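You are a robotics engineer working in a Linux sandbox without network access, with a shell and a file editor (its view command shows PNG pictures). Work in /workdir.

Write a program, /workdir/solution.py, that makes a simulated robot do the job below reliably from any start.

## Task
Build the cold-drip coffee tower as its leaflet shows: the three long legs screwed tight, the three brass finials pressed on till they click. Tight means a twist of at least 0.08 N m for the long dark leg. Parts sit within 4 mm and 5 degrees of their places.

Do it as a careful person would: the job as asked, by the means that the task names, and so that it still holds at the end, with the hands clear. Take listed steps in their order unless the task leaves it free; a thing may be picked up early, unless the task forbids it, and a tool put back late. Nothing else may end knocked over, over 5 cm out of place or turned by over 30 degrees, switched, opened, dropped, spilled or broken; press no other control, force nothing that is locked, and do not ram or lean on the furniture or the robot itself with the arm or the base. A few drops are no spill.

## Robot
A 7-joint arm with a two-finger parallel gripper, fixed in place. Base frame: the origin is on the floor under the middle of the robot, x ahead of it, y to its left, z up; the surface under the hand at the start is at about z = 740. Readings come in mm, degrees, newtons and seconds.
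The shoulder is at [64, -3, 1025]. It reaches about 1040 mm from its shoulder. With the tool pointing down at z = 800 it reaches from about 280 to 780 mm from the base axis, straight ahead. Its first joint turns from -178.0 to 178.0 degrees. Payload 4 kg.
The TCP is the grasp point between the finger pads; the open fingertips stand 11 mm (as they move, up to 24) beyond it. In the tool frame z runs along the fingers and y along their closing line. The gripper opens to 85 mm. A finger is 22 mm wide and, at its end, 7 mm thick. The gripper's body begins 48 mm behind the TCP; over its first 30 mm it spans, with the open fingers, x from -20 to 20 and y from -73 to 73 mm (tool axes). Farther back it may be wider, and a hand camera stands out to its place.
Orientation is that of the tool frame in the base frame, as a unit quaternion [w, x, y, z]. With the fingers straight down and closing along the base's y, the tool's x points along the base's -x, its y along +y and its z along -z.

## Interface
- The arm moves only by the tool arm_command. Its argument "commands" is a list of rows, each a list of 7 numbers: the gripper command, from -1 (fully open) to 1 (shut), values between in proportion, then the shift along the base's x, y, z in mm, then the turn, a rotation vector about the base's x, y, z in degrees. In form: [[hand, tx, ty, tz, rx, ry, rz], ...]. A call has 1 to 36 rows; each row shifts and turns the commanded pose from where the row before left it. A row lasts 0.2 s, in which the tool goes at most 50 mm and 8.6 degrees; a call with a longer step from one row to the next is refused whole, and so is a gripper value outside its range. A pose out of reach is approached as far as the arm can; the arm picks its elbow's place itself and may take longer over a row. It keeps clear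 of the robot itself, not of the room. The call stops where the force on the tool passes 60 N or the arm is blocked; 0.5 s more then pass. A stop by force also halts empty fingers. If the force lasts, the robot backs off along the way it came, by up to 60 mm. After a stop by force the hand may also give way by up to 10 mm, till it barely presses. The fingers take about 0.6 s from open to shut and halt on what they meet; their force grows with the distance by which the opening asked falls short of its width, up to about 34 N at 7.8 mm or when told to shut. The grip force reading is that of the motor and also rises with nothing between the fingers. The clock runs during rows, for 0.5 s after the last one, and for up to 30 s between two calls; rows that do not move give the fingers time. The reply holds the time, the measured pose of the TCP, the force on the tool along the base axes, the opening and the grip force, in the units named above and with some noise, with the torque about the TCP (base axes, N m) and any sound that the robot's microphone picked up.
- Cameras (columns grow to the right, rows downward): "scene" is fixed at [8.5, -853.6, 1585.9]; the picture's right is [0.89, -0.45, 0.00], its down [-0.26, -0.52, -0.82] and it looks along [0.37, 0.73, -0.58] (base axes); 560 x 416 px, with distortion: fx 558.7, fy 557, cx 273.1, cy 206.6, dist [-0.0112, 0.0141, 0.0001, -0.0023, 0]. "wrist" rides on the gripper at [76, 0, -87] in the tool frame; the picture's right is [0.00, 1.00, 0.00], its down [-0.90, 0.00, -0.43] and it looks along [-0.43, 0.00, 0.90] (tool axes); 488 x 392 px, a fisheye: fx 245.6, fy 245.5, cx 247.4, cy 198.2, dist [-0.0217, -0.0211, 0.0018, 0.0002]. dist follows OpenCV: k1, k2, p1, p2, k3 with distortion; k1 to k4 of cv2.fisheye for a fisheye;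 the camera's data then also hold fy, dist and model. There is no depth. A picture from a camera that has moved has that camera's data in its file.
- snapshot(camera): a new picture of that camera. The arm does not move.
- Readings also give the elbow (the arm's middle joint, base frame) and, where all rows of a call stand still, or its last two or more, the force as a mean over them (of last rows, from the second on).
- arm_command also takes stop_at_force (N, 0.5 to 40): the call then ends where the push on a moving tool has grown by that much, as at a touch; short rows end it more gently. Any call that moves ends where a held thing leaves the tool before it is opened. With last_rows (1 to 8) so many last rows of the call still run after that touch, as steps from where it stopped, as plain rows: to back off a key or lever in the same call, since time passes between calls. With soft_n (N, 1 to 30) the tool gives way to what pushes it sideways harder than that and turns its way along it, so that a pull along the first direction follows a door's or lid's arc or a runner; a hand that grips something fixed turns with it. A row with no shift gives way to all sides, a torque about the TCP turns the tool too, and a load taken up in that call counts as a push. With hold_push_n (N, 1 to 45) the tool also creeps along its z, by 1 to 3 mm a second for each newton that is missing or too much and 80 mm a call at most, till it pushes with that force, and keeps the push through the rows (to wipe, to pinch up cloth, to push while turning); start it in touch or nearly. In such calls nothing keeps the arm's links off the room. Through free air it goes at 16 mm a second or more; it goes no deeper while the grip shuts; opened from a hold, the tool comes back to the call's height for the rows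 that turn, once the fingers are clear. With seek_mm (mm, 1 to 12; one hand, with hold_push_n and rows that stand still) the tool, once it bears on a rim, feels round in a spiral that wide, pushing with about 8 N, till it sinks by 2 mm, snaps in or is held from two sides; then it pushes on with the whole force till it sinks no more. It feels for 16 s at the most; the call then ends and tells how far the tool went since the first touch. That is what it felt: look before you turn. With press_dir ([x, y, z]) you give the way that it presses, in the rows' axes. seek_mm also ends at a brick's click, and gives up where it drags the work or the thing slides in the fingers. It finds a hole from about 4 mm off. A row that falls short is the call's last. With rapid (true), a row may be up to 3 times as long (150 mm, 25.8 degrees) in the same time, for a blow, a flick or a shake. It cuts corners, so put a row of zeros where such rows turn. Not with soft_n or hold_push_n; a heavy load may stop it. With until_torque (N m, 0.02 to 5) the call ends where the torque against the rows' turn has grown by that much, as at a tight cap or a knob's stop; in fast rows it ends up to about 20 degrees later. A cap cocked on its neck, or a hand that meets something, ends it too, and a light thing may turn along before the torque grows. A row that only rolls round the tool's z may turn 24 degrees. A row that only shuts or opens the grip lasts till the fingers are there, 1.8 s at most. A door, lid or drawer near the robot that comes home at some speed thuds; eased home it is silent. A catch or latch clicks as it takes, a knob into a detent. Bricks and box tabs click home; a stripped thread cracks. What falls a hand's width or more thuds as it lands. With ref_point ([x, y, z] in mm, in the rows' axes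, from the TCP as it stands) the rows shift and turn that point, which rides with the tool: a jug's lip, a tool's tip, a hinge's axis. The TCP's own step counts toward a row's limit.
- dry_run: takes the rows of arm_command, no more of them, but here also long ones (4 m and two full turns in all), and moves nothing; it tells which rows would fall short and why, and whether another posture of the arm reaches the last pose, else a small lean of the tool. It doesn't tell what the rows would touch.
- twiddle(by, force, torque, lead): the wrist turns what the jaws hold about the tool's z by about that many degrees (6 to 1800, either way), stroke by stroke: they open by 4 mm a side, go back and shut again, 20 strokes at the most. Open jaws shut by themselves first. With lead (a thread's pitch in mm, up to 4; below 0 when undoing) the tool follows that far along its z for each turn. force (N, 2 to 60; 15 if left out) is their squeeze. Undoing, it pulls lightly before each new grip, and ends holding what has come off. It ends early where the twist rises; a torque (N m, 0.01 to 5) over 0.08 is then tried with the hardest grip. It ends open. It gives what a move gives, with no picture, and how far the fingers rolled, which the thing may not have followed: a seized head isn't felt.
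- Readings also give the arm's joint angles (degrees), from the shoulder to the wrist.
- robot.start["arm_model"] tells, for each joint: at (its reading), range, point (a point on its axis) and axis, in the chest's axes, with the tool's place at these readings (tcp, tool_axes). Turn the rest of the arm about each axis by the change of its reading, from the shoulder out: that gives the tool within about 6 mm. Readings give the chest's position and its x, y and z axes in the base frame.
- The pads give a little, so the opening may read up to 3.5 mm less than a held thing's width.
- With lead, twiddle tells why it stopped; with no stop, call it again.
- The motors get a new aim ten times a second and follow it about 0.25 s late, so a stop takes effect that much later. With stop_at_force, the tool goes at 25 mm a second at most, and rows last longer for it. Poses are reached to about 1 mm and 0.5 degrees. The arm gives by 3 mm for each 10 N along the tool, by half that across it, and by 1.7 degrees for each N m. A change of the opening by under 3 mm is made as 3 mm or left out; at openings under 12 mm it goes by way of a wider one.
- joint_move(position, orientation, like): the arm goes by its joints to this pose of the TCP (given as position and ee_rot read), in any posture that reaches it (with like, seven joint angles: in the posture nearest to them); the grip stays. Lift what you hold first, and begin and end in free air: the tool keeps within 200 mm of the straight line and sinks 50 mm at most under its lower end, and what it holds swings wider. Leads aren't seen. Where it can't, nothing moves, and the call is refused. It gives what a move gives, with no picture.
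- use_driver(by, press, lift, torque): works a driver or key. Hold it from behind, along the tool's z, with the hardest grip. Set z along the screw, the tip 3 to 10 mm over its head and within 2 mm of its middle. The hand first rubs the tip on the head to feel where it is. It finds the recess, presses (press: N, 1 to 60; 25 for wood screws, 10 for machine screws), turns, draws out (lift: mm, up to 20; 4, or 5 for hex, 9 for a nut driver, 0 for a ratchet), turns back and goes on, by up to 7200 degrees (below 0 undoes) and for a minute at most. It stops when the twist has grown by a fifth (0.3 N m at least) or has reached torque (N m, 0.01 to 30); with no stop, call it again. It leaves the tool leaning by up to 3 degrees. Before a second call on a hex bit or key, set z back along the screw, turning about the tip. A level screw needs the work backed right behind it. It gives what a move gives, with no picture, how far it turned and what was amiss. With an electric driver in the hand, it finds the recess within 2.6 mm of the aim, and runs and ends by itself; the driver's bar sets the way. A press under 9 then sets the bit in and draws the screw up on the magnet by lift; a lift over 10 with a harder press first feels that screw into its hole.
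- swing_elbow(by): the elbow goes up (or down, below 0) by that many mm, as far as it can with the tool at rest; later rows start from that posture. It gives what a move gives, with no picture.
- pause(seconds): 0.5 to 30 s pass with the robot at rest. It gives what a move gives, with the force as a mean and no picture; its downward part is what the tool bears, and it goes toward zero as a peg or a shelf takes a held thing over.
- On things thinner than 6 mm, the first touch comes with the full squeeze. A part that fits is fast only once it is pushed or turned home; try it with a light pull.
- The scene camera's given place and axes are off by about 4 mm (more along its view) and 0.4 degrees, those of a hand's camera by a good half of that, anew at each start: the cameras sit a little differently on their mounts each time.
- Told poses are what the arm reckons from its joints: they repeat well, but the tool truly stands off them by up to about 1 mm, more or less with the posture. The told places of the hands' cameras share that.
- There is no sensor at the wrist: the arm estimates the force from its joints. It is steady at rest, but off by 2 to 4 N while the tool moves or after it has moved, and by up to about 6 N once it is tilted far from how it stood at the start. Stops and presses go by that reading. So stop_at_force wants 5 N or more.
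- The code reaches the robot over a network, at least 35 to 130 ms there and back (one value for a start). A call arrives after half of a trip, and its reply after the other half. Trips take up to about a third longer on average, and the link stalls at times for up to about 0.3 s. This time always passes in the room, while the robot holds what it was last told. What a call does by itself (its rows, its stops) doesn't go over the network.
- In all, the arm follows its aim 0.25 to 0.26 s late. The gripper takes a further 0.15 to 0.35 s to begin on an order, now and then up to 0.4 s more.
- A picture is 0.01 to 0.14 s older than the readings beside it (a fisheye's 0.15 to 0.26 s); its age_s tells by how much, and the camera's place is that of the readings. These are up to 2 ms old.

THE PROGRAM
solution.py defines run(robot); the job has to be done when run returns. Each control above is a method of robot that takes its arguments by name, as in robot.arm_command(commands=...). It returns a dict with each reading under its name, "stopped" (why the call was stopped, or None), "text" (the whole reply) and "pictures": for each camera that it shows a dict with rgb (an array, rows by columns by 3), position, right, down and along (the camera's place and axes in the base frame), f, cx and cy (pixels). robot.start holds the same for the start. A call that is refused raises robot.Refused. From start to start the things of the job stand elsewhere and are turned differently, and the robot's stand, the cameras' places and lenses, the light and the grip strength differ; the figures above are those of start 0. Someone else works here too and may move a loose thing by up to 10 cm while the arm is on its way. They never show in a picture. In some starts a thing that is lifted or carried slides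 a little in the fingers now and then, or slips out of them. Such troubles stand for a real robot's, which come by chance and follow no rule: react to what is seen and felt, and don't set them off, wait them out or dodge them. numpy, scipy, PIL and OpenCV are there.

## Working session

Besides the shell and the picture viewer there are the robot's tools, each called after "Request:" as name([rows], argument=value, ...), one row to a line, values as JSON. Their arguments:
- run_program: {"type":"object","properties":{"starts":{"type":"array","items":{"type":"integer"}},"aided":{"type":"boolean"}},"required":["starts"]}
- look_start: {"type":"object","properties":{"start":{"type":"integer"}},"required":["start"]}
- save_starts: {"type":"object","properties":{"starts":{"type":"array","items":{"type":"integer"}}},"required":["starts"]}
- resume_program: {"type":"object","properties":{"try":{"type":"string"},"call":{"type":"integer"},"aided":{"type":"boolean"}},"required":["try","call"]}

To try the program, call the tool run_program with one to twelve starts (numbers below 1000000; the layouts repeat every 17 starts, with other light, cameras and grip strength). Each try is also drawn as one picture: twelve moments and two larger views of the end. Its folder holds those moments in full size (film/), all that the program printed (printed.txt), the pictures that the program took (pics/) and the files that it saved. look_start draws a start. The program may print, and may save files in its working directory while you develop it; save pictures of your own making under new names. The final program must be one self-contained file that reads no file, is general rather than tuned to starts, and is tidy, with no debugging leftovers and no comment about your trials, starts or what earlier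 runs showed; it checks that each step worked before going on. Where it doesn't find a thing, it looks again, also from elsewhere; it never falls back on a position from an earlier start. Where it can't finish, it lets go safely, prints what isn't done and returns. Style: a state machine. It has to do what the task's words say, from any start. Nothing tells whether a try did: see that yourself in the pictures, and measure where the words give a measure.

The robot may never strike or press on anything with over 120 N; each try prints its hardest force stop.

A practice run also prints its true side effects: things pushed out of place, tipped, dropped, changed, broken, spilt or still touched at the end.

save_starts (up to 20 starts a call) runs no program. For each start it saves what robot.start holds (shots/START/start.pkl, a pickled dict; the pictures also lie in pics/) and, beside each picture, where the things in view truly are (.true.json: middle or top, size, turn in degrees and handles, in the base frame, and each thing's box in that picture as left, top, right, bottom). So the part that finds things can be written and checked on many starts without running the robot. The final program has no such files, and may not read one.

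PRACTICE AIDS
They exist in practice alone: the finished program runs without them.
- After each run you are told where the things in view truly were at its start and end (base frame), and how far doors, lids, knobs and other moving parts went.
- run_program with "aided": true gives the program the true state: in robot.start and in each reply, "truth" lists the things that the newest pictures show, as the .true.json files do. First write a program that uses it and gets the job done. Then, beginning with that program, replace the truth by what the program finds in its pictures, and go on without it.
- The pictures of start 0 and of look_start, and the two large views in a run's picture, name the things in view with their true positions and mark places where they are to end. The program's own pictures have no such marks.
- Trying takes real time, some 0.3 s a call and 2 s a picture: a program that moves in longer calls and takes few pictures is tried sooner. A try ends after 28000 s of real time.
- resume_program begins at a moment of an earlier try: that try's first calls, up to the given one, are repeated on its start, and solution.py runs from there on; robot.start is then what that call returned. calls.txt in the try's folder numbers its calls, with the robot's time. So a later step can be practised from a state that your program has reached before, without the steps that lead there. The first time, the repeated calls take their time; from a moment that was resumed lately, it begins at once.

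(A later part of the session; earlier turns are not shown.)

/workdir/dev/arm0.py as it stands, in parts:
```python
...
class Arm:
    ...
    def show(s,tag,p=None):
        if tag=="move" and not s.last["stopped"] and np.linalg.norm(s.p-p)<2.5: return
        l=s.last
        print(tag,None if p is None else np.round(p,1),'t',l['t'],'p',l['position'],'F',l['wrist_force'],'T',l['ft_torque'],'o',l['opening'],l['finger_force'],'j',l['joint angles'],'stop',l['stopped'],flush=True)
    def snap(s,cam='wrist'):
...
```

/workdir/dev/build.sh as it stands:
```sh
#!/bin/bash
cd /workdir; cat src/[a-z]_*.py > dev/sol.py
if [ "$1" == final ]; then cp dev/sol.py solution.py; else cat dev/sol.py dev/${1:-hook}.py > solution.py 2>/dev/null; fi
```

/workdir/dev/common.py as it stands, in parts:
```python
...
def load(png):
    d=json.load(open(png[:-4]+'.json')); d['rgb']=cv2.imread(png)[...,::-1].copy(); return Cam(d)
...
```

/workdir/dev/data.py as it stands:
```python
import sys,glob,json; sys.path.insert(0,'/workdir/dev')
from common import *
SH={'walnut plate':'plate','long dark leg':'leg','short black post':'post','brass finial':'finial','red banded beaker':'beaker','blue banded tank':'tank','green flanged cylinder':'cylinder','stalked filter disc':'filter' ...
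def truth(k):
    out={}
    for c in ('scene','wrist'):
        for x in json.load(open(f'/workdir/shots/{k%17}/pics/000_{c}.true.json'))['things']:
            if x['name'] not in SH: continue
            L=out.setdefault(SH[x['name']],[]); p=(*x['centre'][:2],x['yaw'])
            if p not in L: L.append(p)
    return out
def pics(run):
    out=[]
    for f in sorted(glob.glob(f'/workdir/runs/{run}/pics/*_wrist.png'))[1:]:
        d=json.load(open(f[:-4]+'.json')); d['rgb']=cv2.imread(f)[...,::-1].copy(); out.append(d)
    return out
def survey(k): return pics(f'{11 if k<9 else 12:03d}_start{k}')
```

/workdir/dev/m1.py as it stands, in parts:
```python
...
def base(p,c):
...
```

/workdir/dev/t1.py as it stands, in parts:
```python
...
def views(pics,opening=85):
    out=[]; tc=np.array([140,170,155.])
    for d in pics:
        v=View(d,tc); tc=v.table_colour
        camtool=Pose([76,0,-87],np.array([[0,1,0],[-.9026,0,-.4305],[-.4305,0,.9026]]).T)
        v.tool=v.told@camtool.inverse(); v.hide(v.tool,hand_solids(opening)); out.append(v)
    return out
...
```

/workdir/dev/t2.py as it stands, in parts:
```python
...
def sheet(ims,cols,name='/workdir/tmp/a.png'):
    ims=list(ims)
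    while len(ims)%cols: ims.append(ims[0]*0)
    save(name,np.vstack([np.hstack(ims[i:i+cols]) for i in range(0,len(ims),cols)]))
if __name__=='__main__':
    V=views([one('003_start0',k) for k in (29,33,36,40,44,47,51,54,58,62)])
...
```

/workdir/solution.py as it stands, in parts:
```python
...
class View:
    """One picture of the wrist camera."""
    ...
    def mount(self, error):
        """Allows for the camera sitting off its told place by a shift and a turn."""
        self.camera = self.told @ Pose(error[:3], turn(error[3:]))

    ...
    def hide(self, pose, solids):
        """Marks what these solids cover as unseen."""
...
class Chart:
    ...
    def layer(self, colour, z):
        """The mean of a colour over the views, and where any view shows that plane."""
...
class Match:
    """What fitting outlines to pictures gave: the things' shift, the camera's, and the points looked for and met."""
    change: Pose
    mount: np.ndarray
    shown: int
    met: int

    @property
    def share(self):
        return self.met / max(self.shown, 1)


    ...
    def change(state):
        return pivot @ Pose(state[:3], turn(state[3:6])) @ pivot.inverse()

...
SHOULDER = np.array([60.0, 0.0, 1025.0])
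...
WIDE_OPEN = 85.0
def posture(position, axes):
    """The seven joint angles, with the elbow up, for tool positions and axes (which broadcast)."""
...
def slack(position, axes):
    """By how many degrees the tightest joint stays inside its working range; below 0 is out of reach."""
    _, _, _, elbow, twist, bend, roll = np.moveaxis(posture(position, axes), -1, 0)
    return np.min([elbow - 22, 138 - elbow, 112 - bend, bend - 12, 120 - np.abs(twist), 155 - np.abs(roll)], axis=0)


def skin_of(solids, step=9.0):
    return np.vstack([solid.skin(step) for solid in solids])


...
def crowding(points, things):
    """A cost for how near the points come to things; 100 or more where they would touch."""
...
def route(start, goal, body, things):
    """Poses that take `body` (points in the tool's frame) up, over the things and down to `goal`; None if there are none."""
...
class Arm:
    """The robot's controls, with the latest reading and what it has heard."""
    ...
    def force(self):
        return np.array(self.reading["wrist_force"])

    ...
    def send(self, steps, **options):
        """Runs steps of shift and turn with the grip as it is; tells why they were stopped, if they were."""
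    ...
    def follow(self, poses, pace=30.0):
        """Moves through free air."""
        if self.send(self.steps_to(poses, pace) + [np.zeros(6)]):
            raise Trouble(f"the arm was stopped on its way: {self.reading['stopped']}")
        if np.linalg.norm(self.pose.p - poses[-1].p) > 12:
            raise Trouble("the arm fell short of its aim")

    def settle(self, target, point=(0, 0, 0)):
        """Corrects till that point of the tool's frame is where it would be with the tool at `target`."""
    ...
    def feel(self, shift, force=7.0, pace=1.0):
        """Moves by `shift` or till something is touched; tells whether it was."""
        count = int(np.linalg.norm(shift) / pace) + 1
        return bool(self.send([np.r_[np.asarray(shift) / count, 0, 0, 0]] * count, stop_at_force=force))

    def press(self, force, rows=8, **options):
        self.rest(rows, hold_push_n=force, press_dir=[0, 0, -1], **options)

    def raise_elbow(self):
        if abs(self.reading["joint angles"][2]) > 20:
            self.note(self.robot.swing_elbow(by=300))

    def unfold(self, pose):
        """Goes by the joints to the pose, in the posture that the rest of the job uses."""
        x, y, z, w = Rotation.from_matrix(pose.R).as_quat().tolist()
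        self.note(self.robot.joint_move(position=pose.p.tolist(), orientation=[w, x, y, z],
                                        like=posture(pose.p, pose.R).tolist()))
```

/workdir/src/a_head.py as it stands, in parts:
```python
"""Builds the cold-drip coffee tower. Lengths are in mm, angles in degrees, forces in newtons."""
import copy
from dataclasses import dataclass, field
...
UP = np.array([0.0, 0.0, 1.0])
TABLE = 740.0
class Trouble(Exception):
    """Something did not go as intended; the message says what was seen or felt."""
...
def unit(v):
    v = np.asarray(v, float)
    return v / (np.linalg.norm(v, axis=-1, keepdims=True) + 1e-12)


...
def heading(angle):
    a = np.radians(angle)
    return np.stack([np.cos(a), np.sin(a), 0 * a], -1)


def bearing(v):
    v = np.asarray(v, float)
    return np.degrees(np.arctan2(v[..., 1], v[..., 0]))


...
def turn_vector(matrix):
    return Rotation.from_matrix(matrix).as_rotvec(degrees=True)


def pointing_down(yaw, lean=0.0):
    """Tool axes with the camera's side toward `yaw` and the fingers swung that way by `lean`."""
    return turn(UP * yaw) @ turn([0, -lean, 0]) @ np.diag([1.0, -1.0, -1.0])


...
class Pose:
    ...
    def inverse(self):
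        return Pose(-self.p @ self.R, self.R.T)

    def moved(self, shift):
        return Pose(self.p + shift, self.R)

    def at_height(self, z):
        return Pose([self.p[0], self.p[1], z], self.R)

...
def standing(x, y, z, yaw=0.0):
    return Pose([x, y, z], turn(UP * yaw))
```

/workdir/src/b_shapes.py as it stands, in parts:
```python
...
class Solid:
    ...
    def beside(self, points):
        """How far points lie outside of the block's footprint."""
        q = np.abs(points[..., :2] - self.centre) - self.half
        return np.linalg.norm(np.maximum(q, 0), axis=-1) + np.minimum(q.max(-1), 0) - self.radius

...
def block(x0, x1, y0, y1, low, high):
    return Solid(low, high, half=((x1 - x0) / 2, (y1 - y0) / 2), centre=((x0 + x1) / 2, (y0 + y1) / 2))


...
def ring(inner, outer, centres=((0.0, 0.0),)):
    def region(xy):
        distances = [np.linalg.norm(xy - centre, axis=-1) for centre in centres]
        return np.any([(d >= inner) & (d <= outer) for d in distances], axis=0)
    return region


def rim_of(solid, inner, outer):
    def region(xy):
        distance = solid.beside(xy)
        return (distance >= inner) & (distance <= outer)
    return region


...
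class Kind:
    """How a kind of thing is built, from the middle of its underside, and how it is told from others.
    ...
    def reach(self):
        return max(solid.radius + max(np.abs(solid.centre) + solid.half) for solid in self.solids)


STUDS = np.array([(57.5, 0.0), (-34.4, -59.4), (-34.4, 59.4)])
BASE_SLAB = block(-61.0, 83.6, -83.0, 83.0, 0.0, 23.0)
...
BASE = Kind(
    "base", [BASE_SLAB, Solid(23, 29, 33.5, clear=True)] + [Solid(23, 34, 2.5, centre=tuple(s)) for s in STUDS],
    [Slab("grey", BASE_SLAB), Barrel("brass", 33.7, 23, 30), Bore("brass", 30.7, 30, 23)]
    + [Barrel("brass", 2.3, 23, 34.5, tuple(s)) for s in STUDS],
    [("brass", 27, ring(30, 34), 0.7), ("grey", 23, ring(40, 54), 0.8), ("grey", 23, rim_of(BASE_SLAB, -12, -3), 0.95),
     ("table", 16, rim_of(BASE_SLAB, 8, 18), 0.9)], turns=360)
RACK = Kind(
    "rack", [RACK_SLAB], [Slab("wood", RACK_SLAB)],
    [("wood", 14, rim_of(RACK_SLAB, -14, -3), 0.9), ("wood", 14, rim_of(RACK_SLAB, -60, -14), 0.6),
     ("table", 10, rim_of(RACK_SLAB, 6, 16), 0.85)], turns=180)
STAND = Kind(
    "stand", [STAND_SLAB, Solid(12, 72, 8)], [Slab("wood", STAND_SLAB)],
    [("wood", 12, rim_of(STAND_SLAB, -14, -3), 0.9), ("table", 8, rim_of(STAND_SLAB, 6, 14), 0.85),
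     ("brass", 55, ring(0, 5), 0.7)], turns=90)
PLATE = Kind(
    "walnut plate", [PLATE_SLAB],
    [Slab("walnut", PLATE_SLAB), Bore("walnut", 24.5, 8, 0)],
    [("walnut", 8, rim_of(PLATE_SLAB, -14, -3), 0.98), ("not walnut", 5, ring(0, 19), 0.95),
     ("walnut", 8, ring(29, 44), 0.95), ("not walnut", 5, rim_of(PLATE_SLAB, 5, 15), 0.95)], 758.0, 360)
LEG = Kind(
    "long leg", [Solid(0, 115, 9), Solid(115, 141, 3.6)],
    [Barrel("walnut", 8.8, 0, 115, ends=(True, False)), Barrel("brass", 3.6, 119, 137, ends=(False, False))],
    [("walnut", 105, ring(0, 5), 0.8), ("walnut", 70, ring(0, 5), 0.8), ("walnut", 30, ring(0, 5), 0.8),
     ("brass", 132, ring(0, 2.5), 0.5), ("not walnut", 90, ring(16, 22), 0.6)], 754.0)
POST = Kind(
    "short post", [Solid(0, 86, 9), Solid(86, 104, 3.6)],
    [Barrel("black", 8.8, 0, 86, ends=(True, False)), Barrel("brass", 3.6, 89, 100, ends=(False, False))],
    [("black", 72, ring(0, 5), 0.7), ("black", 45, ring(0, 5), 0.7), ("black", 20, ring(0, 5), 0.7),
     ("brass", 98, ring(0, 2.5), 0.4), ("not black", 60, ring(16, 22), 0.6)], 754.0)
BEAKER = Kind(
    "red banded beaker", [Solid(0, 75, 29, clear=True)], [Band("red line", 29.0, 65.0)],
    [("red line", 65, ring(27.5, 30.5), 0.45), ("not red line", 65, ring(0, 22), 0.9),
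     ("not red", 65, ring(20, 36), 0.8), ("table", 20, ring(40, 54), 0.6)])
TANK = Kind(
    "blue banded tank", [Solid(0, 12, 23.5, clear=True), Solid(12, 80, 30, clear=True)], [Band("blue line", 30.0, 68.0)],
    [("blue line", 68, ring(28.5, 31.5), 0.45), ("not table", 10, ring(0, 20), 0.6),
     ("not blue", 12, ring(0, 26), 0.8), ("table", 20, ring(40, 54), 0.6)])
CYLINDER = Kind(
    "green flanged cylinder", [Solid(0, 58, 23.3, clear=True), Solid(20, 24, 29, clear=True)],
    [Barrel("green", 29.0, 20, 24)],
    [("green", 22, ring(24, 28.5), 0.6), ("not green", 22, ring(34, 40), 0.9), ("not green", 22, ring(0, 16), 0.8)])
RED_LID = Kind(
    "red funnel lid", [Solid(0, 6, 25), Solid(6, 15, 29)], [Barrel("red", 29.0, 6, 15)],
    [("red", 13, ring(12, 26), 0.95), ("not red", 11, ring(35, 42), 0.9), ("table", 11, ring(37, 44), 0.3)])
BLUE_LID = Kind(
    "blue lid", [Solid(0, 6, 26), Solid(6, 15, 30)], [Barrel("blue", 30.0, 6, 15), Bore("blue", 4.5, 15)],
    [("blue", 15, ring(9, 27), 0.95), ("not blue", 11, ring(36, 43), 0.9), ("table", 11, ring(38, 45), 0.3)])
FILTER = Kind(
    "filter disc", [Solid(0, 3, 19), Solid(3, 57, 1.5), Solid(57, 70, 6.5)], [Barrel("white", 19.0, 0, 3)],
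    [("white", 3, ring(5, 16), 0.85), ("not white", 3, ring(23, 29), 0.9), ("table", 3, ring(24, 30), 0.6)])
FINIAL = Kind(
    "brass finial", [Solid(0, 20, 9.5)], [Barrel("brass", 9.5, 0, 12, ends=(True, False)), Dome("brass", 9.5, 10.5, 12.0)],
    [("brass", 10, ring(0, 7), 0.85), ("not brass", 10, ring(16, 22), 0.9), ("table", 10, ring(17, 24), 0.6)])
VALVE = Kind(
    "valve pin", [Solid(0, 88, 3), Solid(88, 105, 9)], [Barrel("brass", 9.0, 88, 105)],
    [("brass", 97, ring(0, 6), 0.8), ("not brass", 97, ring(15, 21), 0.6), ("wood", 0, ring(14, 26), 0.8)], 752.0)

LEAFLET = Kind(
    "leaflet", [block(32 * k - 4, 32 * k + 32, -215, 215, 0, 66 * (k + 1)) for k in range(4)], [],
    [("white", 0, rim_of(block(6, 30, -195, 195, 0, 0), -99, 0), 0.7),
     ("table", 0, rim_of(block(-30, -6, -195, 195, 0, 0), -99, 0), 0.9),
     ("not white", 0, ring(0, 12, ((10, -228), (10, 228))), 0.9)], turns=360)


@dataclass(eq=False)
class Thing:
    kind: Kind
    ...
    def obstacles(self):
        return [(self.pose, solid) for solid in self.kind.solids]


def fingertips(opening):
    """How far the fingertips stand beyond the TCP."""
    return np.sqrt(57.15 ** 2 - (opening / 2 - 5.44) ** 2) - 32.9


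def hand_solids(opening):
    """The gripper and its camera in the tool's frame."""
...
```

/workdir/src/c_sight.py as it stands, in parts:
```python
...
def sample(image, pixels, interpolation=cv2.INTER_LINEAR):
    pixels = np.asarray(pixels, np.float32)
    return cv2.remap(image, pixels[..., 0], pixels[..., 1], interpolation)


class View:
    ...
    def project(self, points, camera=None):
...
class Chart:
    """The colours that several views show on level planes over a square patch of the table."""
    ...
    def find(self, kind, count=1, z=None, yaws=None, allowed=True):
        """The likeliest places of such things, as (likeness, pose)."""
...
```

View /workdir/tmp/a.png

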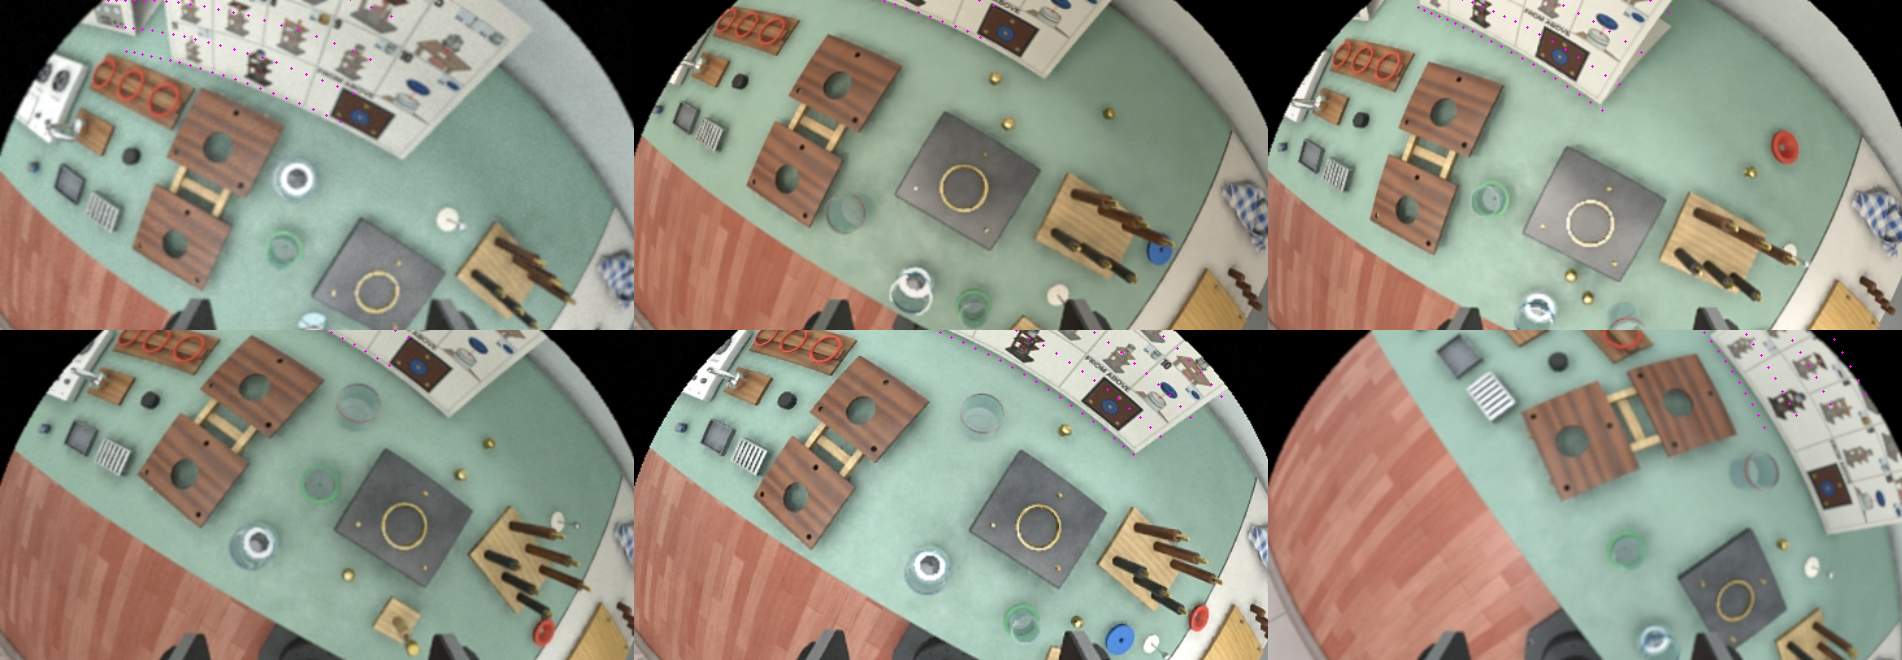

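```bash
cd /workdir; cat > dev/t4.py <<'EOF'
from t2 import *
def mosaic(V,B,z,x=(-300,500),y=(-560,800),res=2.):
    xs=np.arange(x[1],x[0],-res); ys=np.arange(y[1],y[0],-res)
    P=B(np.stack([*np.meshgrid(xs,ys,indexing='ij'),np.full((len(xs),len(ys)),z-740.)],-1)); tot=w=0
    for v in V:
        uv=v.project(P); k=sample(v.open,uv)*(400/np.linalg.norm(P-v.camera.p,axis=-1))**8
        tot=tot+k[...,None]*sample(v.picture['rgb']/v.table_colour.astype(np.float32)*[140,170,155],uv); w=w+k
    im=np.clip(tot/(w[...,None]+1e-9),0,255).astype(np.uint8)
    for g in range(-500,801,100):
        cv2.putText(im,str(g),(int((y[1]-g)/res)-10,12),0,.35,(255,0,255)); im[::6,min(int((y[1]-g)/res),im.shape[1]-1)]=(255,0,255)
    return im
if __name__=='__main__':
    ims=[]
    for k in (0,2,4,5,7,9):
        V=views(survey(k)); ch=Chart(V,(520,0),680,4.0); B=ch.find(BASE)[0][1]; ims.append(mosaic(V,B,740))
    sheet(ims,2)
EOF
cd dev; python3 t4.py
```

```text
(no output)
```

View /workdir/tmp/a.png

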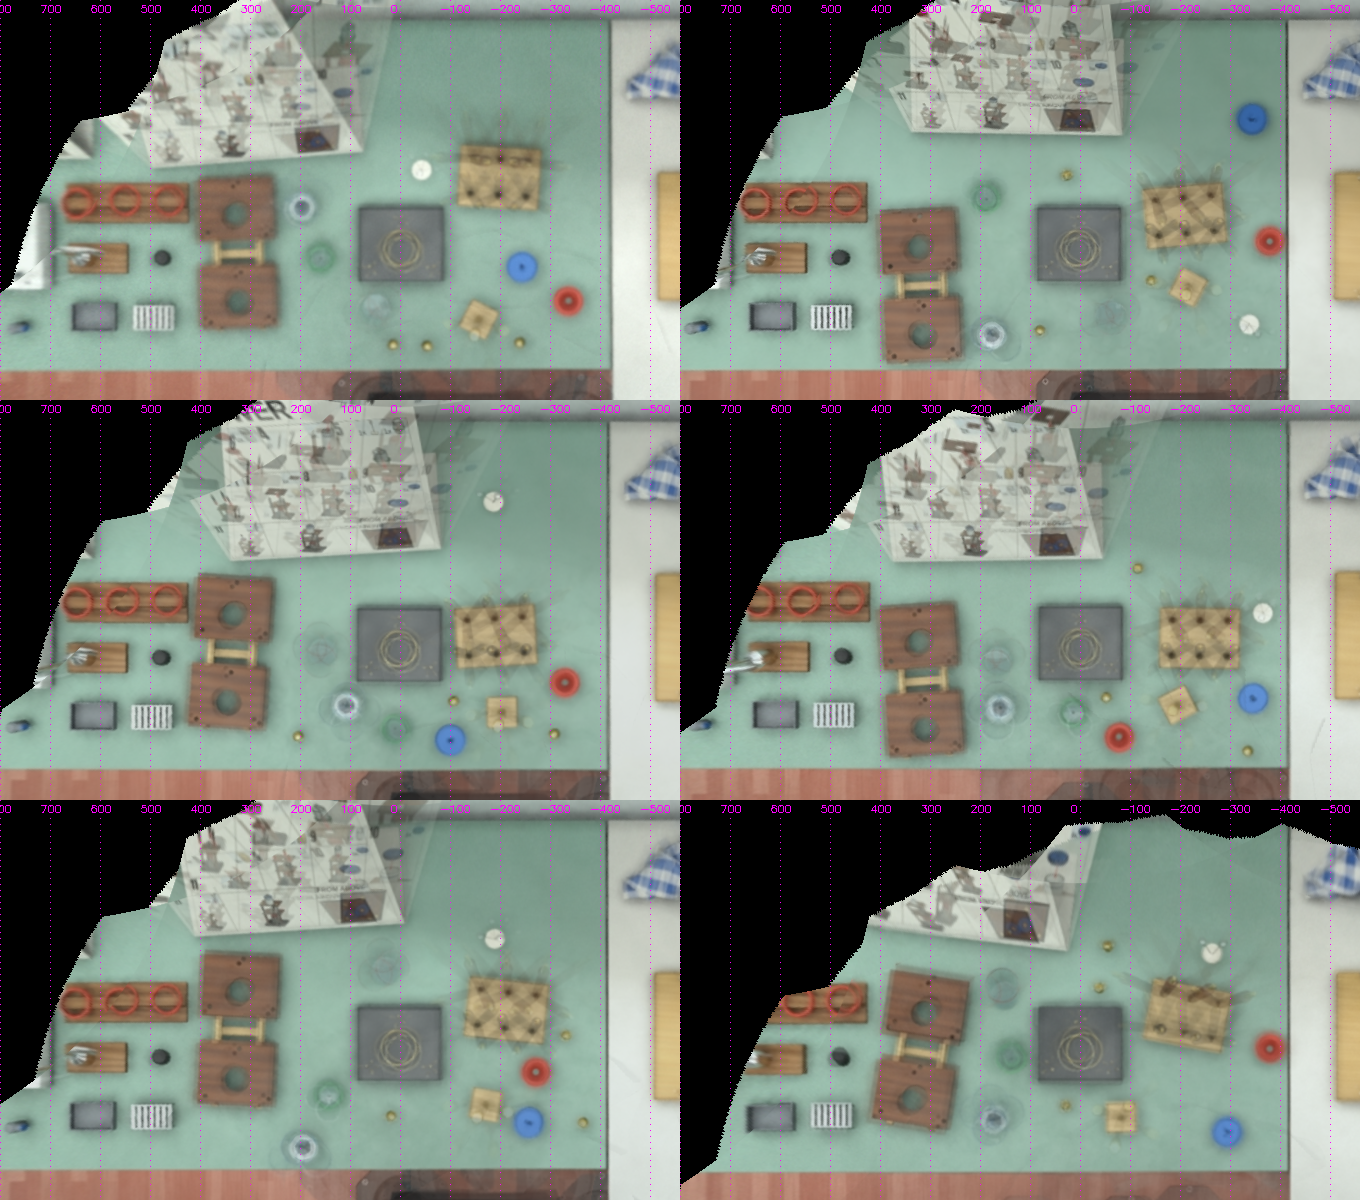

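```bash
cd /workdir; python3 - <<'EOF'
s=open('/workdir/src/b_shapes.py').read()
a=s.index('LEAFLET = Kind('); b=s.index('@dataclass(eq=False)\nclass Thing')
s=s[:a]+'''LEAFLET = Kind(
    "leaflet", [block(32 * k - 4, 32 * k + 32, -215, 215, 0, 66 * (k + 1)) for k in range(4)], [],
    [("not table", 0, rim_of(block(6, 30, -200, 200, 0, 0), -99, 0), 0.98),
     ("white", 0, rim_of(block(2, 14, -200, 200, 0, 0), -99, 0), 0.7),
     ("table", 0, rim_of(block(-30, -6, -200, 200, 0, 0), -99, 0), 0.9),
     ("table", 0, ring(0, 10, ((6, -228), (6, 228))), 0.8)], turns=360)


'''+s[b:]
open('/workdir/src/b_shapes.py','w').write(s)
EOF
cat > src/e_job.py <<'EOF'


# ---------------------------------------------------------------- the job

@dataclass
class Grip:
    """A way to hold a thing: the point between the pads and the lowest level of the fingertips, in the thing's frame."""
    middle: tuple
    lowest: float
    width: float
    play: float = 20.0
    yaws: tuple = tuple(range(0, 360, 15))
    cost: float = 0.0

    def tool(self, yaw, lean):
        axes, a = pointing_down(yaw, lean), np.radians(lean)
        depth = (self.middle[2] - self.lowest - 11 * abs(np.sin(a))) / np.cos(a)
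        return Pose(self.middle + axes[:, 2] * (depth - fingertips(self.width)), axes)


GRIPS = {
    LEG.name: [Grip((0, 0, 98), 79, 18)],
    POST.name: [Grip((0, 0, 68), 49, 18)],
    BEAKER.name: [Grip((0, 0, 64), 52, 57.5, 18)],
    TANK.name: [Grip((0, 0, 69), 57, 60, 18)],
    CYLINDER.name: [Grip((0, 0, 47), 34, 46.5, 18)],
    RED_LID.name: [Grip((0, 0, 12), 7.5, 57.5, 18)],
    BLUE_LID.name: [Grip((0, 0, 12), 7.5, 60, 18)],
    FILTER.name: [Grip((0, 0, 63.5), 57, 13)],
    FINIAL.name: [Grip((0, 0, 9), 2.6, 19, 16)],
    VALVE.name: [Grip((0, 0, 98), 91, 18)],
    PLATE.name: [Grip((0, -48.4, 4), -4, 53, 14, (0, 180)), Grip((0, 48.4, 4), -4, 53, 14, (0, 180)),
                 Grip((-35.8, 0, 5), 0.5, 28, 12, (90, 270), 3.0)],
}
LEANS = (0, 8, -8, 15, -15, 22, -22, 30, -30)


@dataclass
class Step:
    """A part, its place in the base's frame, how deep it goes into its seat, and the step whose part seats it."""
    kind: Kind
    place: tuple
    entry: float
    host: int = None


STEPS = [
    *(Step(LEG, (*stud, 23), 12) for stud in STUDS),
    Step(BEAKER, (0, 0, 23), 7),
    Step(RED_LID, (0, 0, 92), 6, 3),
    Step(PLATE, (0, 0, 138), 26),
    Step(CYLINDER, (0, 0, 126), 20, 5),
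    Step(FILTER, (0, 0, 130), 54, 6),
    *(Step(POST, (*stud, 146), 18, k) for k, stud in enumerate(STUDS)),
    Step(PLATE, (0, 0, 232), 18),
    *(Step(FINIAL, (*stud, 240), 10, 8 + k) for k, stud in enumerate(STUDS)),
    Step(TANK, (0, 0, 228), 12, 11),
    Step(BLUE_LID, (0, 0, 302), 6, 15),
    Step(VALVE, (0, 0, 232), 85, 16),
]
THREAD = 4.0
CAMERA = np.array([76.0, 0.0, -87.0])
SWEEP = [(330, a) for a in (-65, -35, -5, 25, 55)] + [(560, a) for a in (55, 31, 7, -17, -41, -65)]


def pose_costs(poses, opening, rise, things):
    """How unfit each tool pose is, for reach (also when raised by `rise`) and for room; 100 or more is impossible."""
    places, axes = np.array([p.p for p in poses]), np.array([p.R for p in poses])
    room = np.minimum(slack(places, axes), slack(places + rise * UP, axes))
    cost = 100.0 * (room < 1) + 3 * np.maximum(1 - room / 22, 0) ** 2 + (posture(places, axes)[:, 6] / 100) ** 2
    usable = cost < 100
    if usable.any():
        points = places[usable, None] + skin_of(hand_solids(opening)) @ axes[usable].transpose(0, 2, 1)
        cost[usable] += crowding(points, things)
    return cost


class Job:
    """The state machine: each state is a method that returns the next one."""

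    def __init__(self, robot):
        self.robot, self.arm = robot, Arm(robot)
        self.table_colour, self.mount_error = np.array([140.0, 170.0, 155.0]), np.zeros(6)
        self.base, self.built, self.loose, self.fixed = None, [], [], []
        self.overview = self.bare = None
        self.part = self.hold = self.grip = self.spin = self.shelf = None
        self.troubles = 0

    def run(self):
        state = self.survey
        while state:
            try:
                state = state()
            except (Trouble, self.robot.Refused) as trouble:
                print(f"step {len(self.built) + 1}: {trouble}")
                self.troubles += 1
                state = self.recover if self.troubles < 2 else self.give_up if self.troubles < 3 else None

    # ---- what is where

    @property
    def step(self):
        return STEPS[len(self.built)]

    @property
    def tower(self):
        return [self.base, *self.built] if self.base else []

    def things(self, but=()):
        held = [self.part] if self.hold else []
        return [t for t in self.tower + self.loose + self.fixed if t not in (*but, *held)]

    def seat_pose(self):
        """Where the part in hand is to go."""
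        if self.shelf:
            return self.shelf
        pose = self.base.pose @ Pose(self.step.place)
        if self.step.host is not None:
            host = self.built[self.step.host].pose
            pose.p[:2] = host((0, 0, pose.p[2] - host.p[2]))[:2]
        return pose

    def body(self):
        points = skin_of(hand_solids(max(self.arm.opening, 8)))
        return np.vstack([points, self.hold(skin_of(self.part.kind.solids))]) if self.hold else points

    # ---- looking

    def picture(self, hide_load=True):
        self.arm.rest()
        view = View(self.robot.snapshot(camera="wrist")["pictures"]["wrist"], self.table_colour)
        self.table_colour = view.table_colour
        view.mount(self.mount_error)
        view.hide(self.arm.pose, hand_solids(self.arm.opening))
        if self.hold and hide_load:
            view.hide(self.arm.pose @ self.hold, self.part.kind.solids)
        return view

    def travel(self, goal):
        poses = route(self.arm.pose, goal, self.body(), self.things())
        if poses is None:
            raise Trouble("there is no free way for the hand")
        self.arm.follow(poses)

    def look_at(self, point, distance, turned=0.0):
        """A picture of a point, taken from about that distance with the hand turned so far off its azimuth."""
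        sight = np.array([-np.sin(np.radians(20)), 0, np.cos(np.radians(20))])
        body, things = self.body(), self.things()
        for farther, roll, lean in product((0, 50, 100, 160), (turned, turned / 2, 0), (0, 10, 20, 30, 40, -15)):
            axes = pointing_down(bearing(point - SHOULDER) + roll, lean)
            pose = Pose(point - axes @ (sight * (distance + farther) + CAMERA), axes)
            if slack(pose.p, axes) > 6 and crowding(pose(body), things) < 0.01:
                poses = route(self.arm.pose, pose, body, things)
                if poses:
                    self.arm.follow(poses)
                    return self.picture()
        raise Trouble("there is no place to look from")

    def refine(self, views, group, spread=(8, 8, 0.5, 0, 0, 0), searches=(9, 5, 3, 2), least=0.4):
        """Fits a group of things to the views and moves them if that share of their outline is met."""
        pivot = standing(*group[-1].pose.p)
        result = match(views, group, self.things(but=group), pivot, spread, searches)
        if result.met < 12 or result.share < least:
            return None
        for thing in group:
            thing.pose = result.change @ thing.pose
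        return result

    def locate_tower(self, views):
        """Fits the tower's upper parts to the views and moves the whole tower with them."""
        level = self.base.pose.p[2] + max(s.place[2] for s in STEPS[:len(self.built) + 1]) - 130
        upper = [t for t in self.tower if t.pose.p[2] + t.kind.height > level]
        result = self.refine(views, upper, (8, 8, 0.4, 0, 0, 4), least=0.3)
        if result:
            for thing in self.tower:
                if thing not in upper:
                    thing.pose = result.change @ thing.pose
        return result

    def take_stock(self, views):
        """Finds the parts that are not yet built in, and what else stands in the way."""
        wide, close = Chart(views, self.base.pose.p, 600, 4.0), Chart(views, self.base.pose.p, 520)
        self.bare = wide
        yaw = self.base.pose.yaw
        self.fixed = [Thing(kind, pose) for kind, yaws in ((RACK, None), (STAND, None), (LEAFLET, yaw + np.arange(-30, 31, 3)))
                      for likeness, pose in wide.find(kind, yaws=yaws) if likeness > 0.4]
        self.loose = []
        to_do = [step.kind for step in STEPS[len(self.built):]]
        for kind in {k.name: k for k in to_do}.values():
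            chart = wide if kind is PLATE else close
            free = BASE_SLAB.beside(self.base.pose.inverse()(np.insert(chart.xy, 2, TABLE, axis=-1))) > 0
            found = chart.find(kind, sum(k is kind for k in to_do), allowed=free)
            self.loose += [Thing(kind, pose) for likeness, pose in found if likeness > 0.4]

    # ---- planning

    def plan(self, part, seat, entry):
        """The best grip, tool pose and spin for taking a part to a seat, with its cost."""
        at_pick = self.things(but=[part])
        host = [] if self.shelf or self.step.host is None else [self.built[self.step.host]]
        at_seat = self.things(but=[part, *(t for t in host if t.kind in (BEAKER, TANK))])
        options = []
        for grip, lean in product(GRIPS[part.kind.name], LEANS):
            if options and min(o[0] for o in options) < abs(lean) / 8:
                continue
            tools = [grip.tool(yaw, lean) for yaw in grip.yaws]
            rise = part.kind.height - grip.lowest + 20
            picks = pose_costs([part.pose @ t for t in tools], grip.width + grip.play, rise, at_pick)
            seats = pose_costs([seat @ t for t in tools], grip.width + 10, entry + 25, at_seat)
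            for k, tool in enumerate(tools):
                j = k if part.kind.turns else int(seats.argmin())
                cost = picks[k] + seats[j] + grip.cost + abs(lean) / 8 + self.clutter(part.pose @ tool, grip)
                options.append((cost, grip, tool, grip.yaws[j] - grip.yaws[k]))
        for cost, grip, tool, spin in sorted((o for o in options if o[0] < 100), key=lambda o: o[0])[:12]:
            body = np.vstack([skin_of(hand_solids(grip.width)), tool.inverse()(skin_of(part.kind.solids))])
            above = (seat @ standing(0, 0, entry + 25, spin) @ tool)
            if route(part.pose @ tool, above, body, at_pick):
                return cost, grip, tool, spin
        return None

    def clutter(self, tool, grip):
        """A cost for the outer fingertip at a plate coming down where the table was not seen to be bare."""
        if len(grip.yaws) > 2:
            return 0.0
        outward = unit(self.part.pose.R @ (np.array(grip.middle) * (1, 1, 0)))
        spot = tool((0, 0, fingertips(grip.width))) + outward * (grip.width / 2 + grip.play / 2 + 6)
        near = np.linalg.norm(self.bare.xy - spot[:2], axis=-1) < 8
        return 6.0 * (self.bare.layer("table", TABLE + 4)[0][near].mean() < 0.25)

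    def free_spot(self, part):
        """A bare place on the table, well within reach."""
        xy = self.bare.xy
        radius = part.kind.reach + 30
        bare = cv2.blur(self.bare.layer("table", TABLE)[0], (int(radius / 2),) * 2) > 0.9
        points = np.insert(xy, 2, TABLE, axis=-1)
        room = np.min([solid.beside(pose.inverse()(points)) for thing in self.things(but=[part])
                       for pose, solid in thing.obstacles()], axis=0) - part.kind.reach
        distance = np.linalg.norm(xy - SHOULDER[:2], axis=-1)
        cost = (np.linalg.norm(xy - part.pose.p[:2], axis=-1) / 10 + np.maximum(70 - room, 0)
                + np.maximum(np.abs(distance - 470) - 140, 0) + 1000 * ~bare + 1000 * (room < 20))
        if cost.min() >= 1000:
            raise Trouble("there is no bare place on the table")
        return standing(*xy[np.unravel_index(cost.argmin(), cost.shape)], TABLE)

    # ---- states

    def survey(self):
        """Sweeps the camera over the table and finds the base."""
        self.arm.follow([self.arm.pose.at_height(max(self.arm.pose.p[2], 1150))])
        poses = [Pose(SHOULDER + heading(a) * r, pointing_down(a, 10)).at_height(1130) for r, a in SWEEP]
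        self.arm.unfold(poses[0].at_height(1150))
        self.overview = []
        for pose in poses:
            self.arm.follow([pose], 45)
            self.overview.append(self.picture())
        likeness, pose = Chart(self.overview, (520, 0), 680, 4.0).find(BASE)[0]
        if likeness < 0.4:
            raise Trouble("the base is not to be seen")
        self.base = Thing(BASE, pose)
        self.take_stock(self.overview)
        return self.calibrate

    def calibrate(self):
        """Looks at the base from several sides, to learn how the camera sits on the hand."""
        self.arm.raise_elbow()
        middle = self.base.pose((5, 0, 25))
        views = [self.look_at(middle, distance, turned)
                 for distance, turned in ((300, -110), (210, -70), (190, -20), (290, 20), (210, 65), (250, 110))]
        result = match(views, [self.base], self.things(but=[self.base]), self.base.pose, (10, 10, 0.2, 0, 0, 5),
                       (14, 9, 5, 3, 2, 2), (3, 3, 3, 0.5, 0.5, 0.5))
        if result.share < 0.4:
            raise Trouble("the base does not look as it should")
        self.base.pose = result.change @ self.base.pose
        self.mount_error = result.mount
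        self.overview += views
        for view in self.overview:
            view.mount(self.mount_error)
        self.take_stock(self.overview)
        return self.choose

    def choose(self):
        """Picks out the next part and has a look at it and at its neighbours."""
        if len(self.built) == len(STEPS):
            return self.finish
        self.shelf = None
        self.arm.raise_elbow()
        candidates = [t for t in self.loose if t.kind is self.step.kind]
        if not candidates:
            raise Trouble(f"no {self.step.kind.name} is to be seen")
        self.part = min(candidates, key=lambda t: np.linalg.norm((t.pose.p - SHOULDER)[:2]))
        self.arm.grip(WIDE_OPEN)
        view = self.look_at(self.part.pose((0, 0, self.part.kind.height / 2)), 230 + self.part.kind.height / 2)
        if not self.refine([view], [self.part], (8, 8, 0.3, 0, 0, 4 * bool(self.part.kind.turns))):
            raise Trouble(f"the {self.part.kind.name} is not where it was")
        return self.grasp

    def grasp(self):
        """Hovers over the part, looks closely, goes down and grips it."""
        part = self.part
        choice = self.plan(part, self.seat_pose(), self.step.entry)
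        if choice is None:
            self.shelf = self.free_spot(part)
            choice = self.plan(part, self.shelf, 0)
        if choice is None:
            raise Trouble(f"the hand cannot get at the {part.kind.name}")
        _, self.grip, tool, self.spin = choice
        rise = (part.kind.height - self.grip.lowest + 15) * UP
        self.arm.grip(self.grip.width + self.grip.play)
        self.travel((part.pose @ tool).moved(rise))
        if not self.refine([self.picture()], [part], (4, 4, 0.3, 0, 0, 2 * bool(part.kind.turns)), (7, 4, 2, 2)):
            raise Trouble(f"the {part.kind.name} is not where it was")
        target = part.pose @ tool
        self.arm.settle(target.moved(rise))
        if self.arm.feel(target.p - self.arm.pose.p, 9.0, 4.0):
            raise Trouble(f"the fingers met something on their way to the {part.kind.name}")
        self.arm.settle(target, (0, 0, fingertips(self.grip.width)))
        self.arm.grip(0)
        self.arm.rest(1)
        if abs(self.arm.opening - self.grip.width + 0.5) > 3:
            raise Trouble(f"the fingers did not close on the {part.kind.name}")
        self.hold = self.arm.pose.inverse() @ part.pose
        off_centre = (self.hold(self.grip.middle))[1]
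        self.hold = self.hold.moved((0, -off_centre, 0))
        self.inspect_hold()
        return self.carry

    def inspect_hold(self):
        """Takes a picture, makes sure that the part is in the fingers and follows it where it has slid."""
        view = self.picture(hide_load=False)
        if abs(self.arm.opening - self.grip.width + 0.5) > 4:
            self.part.pose, self.hold = self.arm.pose @ self.hold, None
            raise Trouble(f"the {self.part.kind.name} has slipped out of the fingers")
        tool = self.arm.pose
        held = Thing(self.part.kind, tool @ self.hold)
        self.slide = match([view], [held], [], Pose(held.pose(self.grip.middle), tool.R), (3, 0.3, 3, 0.5, 3, 0.5),
                           (12, 7, 4, 2, 2))
        view.hide(held.pose, held.kind.solids)
        return view

    def tool_at_seat(self, above=0.0):
        return (self.seat_pose() @ standing(0, 0, 0, self.spin) @ self.hold.inverse()).moved(above * UP)

    def carry(self):
        """Lifts the part, takes it over its seat and measures both."""
        self.arm.follow([self.arm.pose.moved(20 * UP)], 4.0)
        self.inspect_hold()
        entry = 0 if self.shelf else self.step.entry
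        if self.part.kind is PLATE:
            self.locate_tower([self.look_beside_plate()])
        self.travel(self.tool_at_seat(entry + 25))
        view = self.inspect_hold()
        if not self.shelf and self.part.kind is not PLATE and not self.locate_tower([view]):
            raise Trouble("the tower is not where it was")
        return self.seat

    def look_beside_plate(self):
        above = self.tool_at_seat(self.step.entry + 70)
        self.travel(above.moved(-165 * unit(self.base.pose.R @ (np.array(self.grip.middle) * (1, 1, 0)))))
        return self.inspect_hold()

    def height_over_seat(self):
        return (self.arm.pose @ self.hold).p[2] - self.seat_pose().p[2]

    def seat(self):
        """Lowers the part into its seat, feeling for it."""
        entry = 0 if self.shelf else self.step.entry
        rest = THREAD if self.part.kind is LEG and not self.shelf else 0.0
        self.arm.settle(self.tool_at_seat(entry + 3), self.hold.p)
        self.arm.feel(-(self.height_over_seat() - rest + 5) * UP)
        if self.height_over_seat() > rest + 2:
            self.arm.press(10)
        if self.height_over_seat() > rest + 2.5:
            self.arm.press(10, seek_mm=4)
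        gap = self.height_over_seat() - rest
        if gap > 3:
            print("NOT HOME", gap)
        self.arm.send([(0, 0, 0.3 * max(self.arm.force[2] - 2, 0), 0, 0, 0)])
        self.part.pose = self.arm.pose @ self.hold
        self.arm.grip(self.grip.width + 10)
        self.hold = None
        if self.shelf:
            return self.choose
        return self.screw if self.part.kind is LEG else self.snap_on if self.part.kind is FINIAL else self.check

    def screw(self):
        """Turns the leg down its stud, stroke by stroke, till it slips in the hardest grip."""
        azimuth = bearing(self.part.pose.p - SHOULDER)
        where = Pose(self.seat_pose().p + 2 * UP)
        start = where @ self.grip.tool(azimuth + 55, 0)
        self.arm.follow([start])
        twists = []
        for stroke in range(16):
            self.arm.settle(start)
            self.arm.grip(0)
            self.arm.send([(0, 0, -0.08, 0, 0, -22)] * 5 + [np.zeros(6)] * 2)
            twists.append(self.arm.reading["ft_torque"][2])
            self.arm.grip(self.grip.width + 10)
            if stroke < 15:
                self.arm.send([(0, 0, 0.08, 0, 0, 22)] * 5)
        print("twists", twists)
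        self.part.pose = self.seat_pose()
        return self.check

    def snap_on(self):
        """Presses the finial home with the shut fingertips."""
        top = self.part.pose((0, 0, FINIAL.height))
        self.arm.follow([self.arm.pose.moved(30 * UP)])
        self.arm.grip(0)
        above = Pose(top + (fingertips(0) + 5) * UP, pointing_down(self.arm.pose.yaw))
        self.arm.follow([above.moved(10 * UP)])
        self.arm.settle(above, (0, 0, fingertips(0)))
        self.arm.heard = ""
        self.arm.feel(-12 * UP)
        while not self.arm.heard and self.arm.force[2] < 52 and self.arm.pose.p[2] > above.p[2] - 30:
            self.arm.send([(0, 0, -2, 0, 0, 0), np.zeros(6)])
        print("snap", self.arm.heard, self.arm.force)
        self.arm.send([(0, 0, 10, 0, 0, 0)] * 4)
        return self.check

    def check(self):
        """Looks whether the part sits where it should."""
        part, seat = self.part, self.seat_pose()
        self.loose.remove(part)
        self.fixed.append(part)
        self.arm.follow([self.arm.pose.moved((part.kind.height - self.grip.lowest + 15) * UP)])
        self.arm.grip(WIDE_OPEN)
        top = part.pose((0, 0, part.kind.height * 0.8))
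        views = [self.look_at(top, 190, turned) for turned in (-45, 45)]
        self.locate_tower(views)
        seat = self.seat_pose()
        self.fixed.remove(part)
        self.refine(views, [part], (3, 3, 2, 3, 3, 2 * bool(part.kind.turns)))
        print("placed", part.kind.name, (seat.inverse() @ part.pose).p.round(1), round(part.pose.tilt, 1))
        part.pose = standing(*part.pose.p[:2], seat.p[2], seat.yaw)
        self.built.append(part)
        return self.choose

    def recover(self):
        return self.give_up

    def give_up(self):
        print("not done:", ", ".join(step.kind.name for step in STEPS[len(self.built):]))
        return None

    def finish(self):
        self.travel(Pose(SHOULDER + heading(-30) * 330, pointing_down(-30)).at_height(1130))
        print("the tower is built")
        return None


def run(robot):
    Job(robot).run()
EOF
sed -i 's/^import copy$/from dataclasses import dataclass, field\nfrom itertools import product/; /^from scipy.optimize/d' src/a_head.py; awk '!(/^from dataclasses/ && seen++)' src/a_head.py > tmp/h && mv tmp/h src/a_head.py; head -12 src/a_head.py
cat > dev/hook.py <<'EOF'


# ======== development only
import pickle, time, traceback, builtins
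_log=open('log.txt','w')
def dbg(*a):
    builtins.print(*a,file=_log,flush=True)
def print(*a):
    builtins.print(*a); dbg('>>',*a)
np.set_printoptions(precision=1,suppress=True,linewidth=200)
class Rec:
    def __init__(s,r): s.r=r; s.start=r.start; s.Refused=r.Refused; s.n=0; s.f=open('rec.pkl','wb'); s.truth={}; s.keep(r.start,'start',{})
    def keep(s,o,name,k):
        pickle.dump((name,k,{a:b for a,b in o.items()}),s.f); s.f.flush()
        if o.get('truth'): s.truth=o['truth']
    def __getattr__(s,name):
        def call(**k):
            o=getattr(s.r,name)(**k); s.n+=1; s.keep(o,name,k)
            if name!='snapshot' and (o.get('stopped') or o.get('heard') or 'hold_push_n' in k or name=='swing_elbow'):
                ex=[l for l in o['text'].split('\n') if l.split(':')[0] not in ('t','position','ee_rot','wrist_force','ft_torque','opening','finger_force','joint angles','elbow','chest position','chest axes') and not l.startswith('joints allow')]
                dbg(f'    #{s.n}',name,{a:b for a,b in k.items() if a not in('commands','press_dir')},o['position'],'F',o['wrist_force'],'o',o['opening'],str(ex)[:200], o['joint angles'] if name=='swing_elbow' else '')
            return o
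        return call
def _state(name):
    f=getattr(Job,name)
    def g(self):
        dbg(f'#{self.robot.n} t={self.arm.reading["t"]:.0f} [{len(self.built)}] {name}',self.part.kind.name if self.part else '',self.arm.pose.p, 'j',np.round(self.arm.reading['joint angles']).astype(int) if name in('carry','seat') else '')
        return f(self)
    setattr(Job,name,g)
for _n in [n for n in 'survey calibrate choose grasp carry seat screw snap_on check recover give_up finish search release rescue'.split() if hasattr(Job,n)]: _state(_n)
_match=match
def match(views,things,others,pivot,spread,*a,**k):
    r=_match(views,things,others,pivot,spread,*a,**k); d=pivot.inverse()@r.change@pivot
    dbg('    match',things[-1].kind.name[:12],len(things),'v',len(views),d.p,turn_vector(d.R),f'{r.met}/{r.shown}',*( [np.array2string(r.mount,precision=2)] if r.mount.any() else []),'->',(r.change@things[-1].pose).p)
    return r
_plan=Job.plan
def plan(self,part,seat,entry):
    t=time.time(); r=_plan(self,part,seat,entry)
    if r: T=part.pose@r[2]; dbg(f'    plan cost {r[0]:.1f} grip {r[1].middle} yaw {T.yaw:.0f} lean {np.degrees(np.arcsin(T.R[2,0])):.0f} spin {r[3]} {time.time()-t:.1f}s')
    else: dbg('    plan none')
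    return r
Job.plan=plan
def run(robot):
    job=Job(Rec(robot) if not hasattr(robot,'n') else robot); t=time.time()
    try: job.run()
    except Exception: dbg(traceback.format_exc()); raise
    dbg('real',time.time()-t,'calls',job.robot.n)
EOF
dev/build.sh; python3 -c "import ast;ast.parse(open('/workdir/solution.py').read())"
cat > dev/replay.py <<'EOF'
import sys,pickle,os
class Refused(Exception): pass
class End(BaseException): pass
def records(run):
    with open(f'/workdir/runs/{run}/rec.pkl','rb') as f:
        while True:
            try: yield pickle.load(f)
            except EOFError: return
class Replay:
    Refused=Refused
    def __init__(s,run): s.it=records(run); s.start=next(s.it)[2]; s.n=0; s.truth={}
    def __getattr__(s,name):
        def call(**k):
            try: n,kk,o=next(s.it)
            except StopIteration: raise End('end')
            if n!=name: raise End(f'diverged at {s.n}: {name} vs {n}')
            s.n+=1; return o
        return call
EOF
```

```text
"""Builds the cold-drip coffee tower. Lengths are in mm, angles in degrees, forces in newtons."""
from dataclasses import dataclass, field
from itertools import product

import cv2
import numpy as np
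from scipy.ndimage import gaussian_filter1d
from scipy.spatial.transform import Rotation

UP = np.array([0.0, 0.0, 1.0])
TABLE = 740.0
```

Request:
run_program(starts=[0], aided=true)

```text
start 0: the program ran to its end; ended at 109 s after 60 calls; force stops 0; side effects: none; picture: runs/013_start0/film.png
truly, at the start (base frame, mm): walnut plate middle [385.0, 465.0, 762.0], turned -88.0 degrees; walnut plate middle [555.0, 470.0, 762.0], turned -88.0 degrees; short black post middle [587.0, 8.0, 806.0], turned -94.0 degrees; short black post middle [583.0, -47.0, 806.0], turned -94.0 degrees; short black post middle [580.0, -102.0, 806.0], turned -94.0 degrees; red banded beaker middle [362.0, 195.0, 777.0], turned 97.0 degrees; red funnel lid middle [372.0, -186.0, 747.0], turned 72.0 degrees; green flanged cylinder middle [458.0, 305.0, 769.0], turned 111.0 degrees; stalked filter disc middle [634.0, 105.0, 775.0], turned -26.0 degrees; blue banded tank middle [560.0, 342.0, 780.0], turned -13.0 degrees; blue tank lid middle [440.0, -94.0, 747.0], turned -66.0 degrees; valve pin middle [337.0, -9.0, 804.0], turned -118.0 degrees; long dark leg middle [657.0, 4.0, 824.0], turned -94.0 degrees; brass finial middle [291.0, -90.0, 750.0], turned 9.0 degrees; long dark leg middle [653.0, -51.0, 824.0], turned -94.0 degrees; brass finial middle [286.0, 94.0, 750.0], turned -138.0 degrees
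truly, at the end (base frame, mm): walnut plate middle [385.0, 465.0, 762.0], turned -88.0 degrees; walnut plate middle [555.0, 470.0, 762.0], turned -88.0 degrees; short black post middle [587.0, 8.0, 806.0], turned -94.0 degrees; short black post middle [583.0, -47.0, 806.0], turned -94.0 degrees; short black post middle [580.0, -102.0, 806.0], turned -94.0 degrees; red banded beaker middle [362.0, 195.0, 777.0], turned 97.0 degrees; red funnel lid middle [372.0, -186.0, 747.0], turned 72.0 degrees; green flanged cylinder middle [458.0, 305.0, 769.0], turned 111.0 degrees; stalked filter disc middle [634.0, 105.0, 775.0], turned -26.0 degrees; blue banded tank middle [560.0, 342.0, 780.0], turned -13.0 degrees; blue tank lid middle [440.0, -94.0, 747.0], turned -66.0 degrees; valve pin middle [337.0, -9.0, 804.0], turned -118.0 degrees; long dark leg middle [657.0, 4.0, 824.0], turned -94.0 degrees; brass finial middle [291.0, -90.0, 750.0], turned 9.0 degrees; long dark leg middle [653.0, -51.0, 824.0], turned -94.0 degrees; brass finial middle [286.0, 94.0, 750.0], turned -138.0 degrees
step 1: the long leg is not where it was
not done: long leg, long leg, long leg, red banded beaker, red funnel lid, walnut plate, green flanged cylinder, filter disc, short post, short post, short post, walnut plate, brass finial, brass finial, brass finial, blue banded tank, blue lid, valve pin
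```

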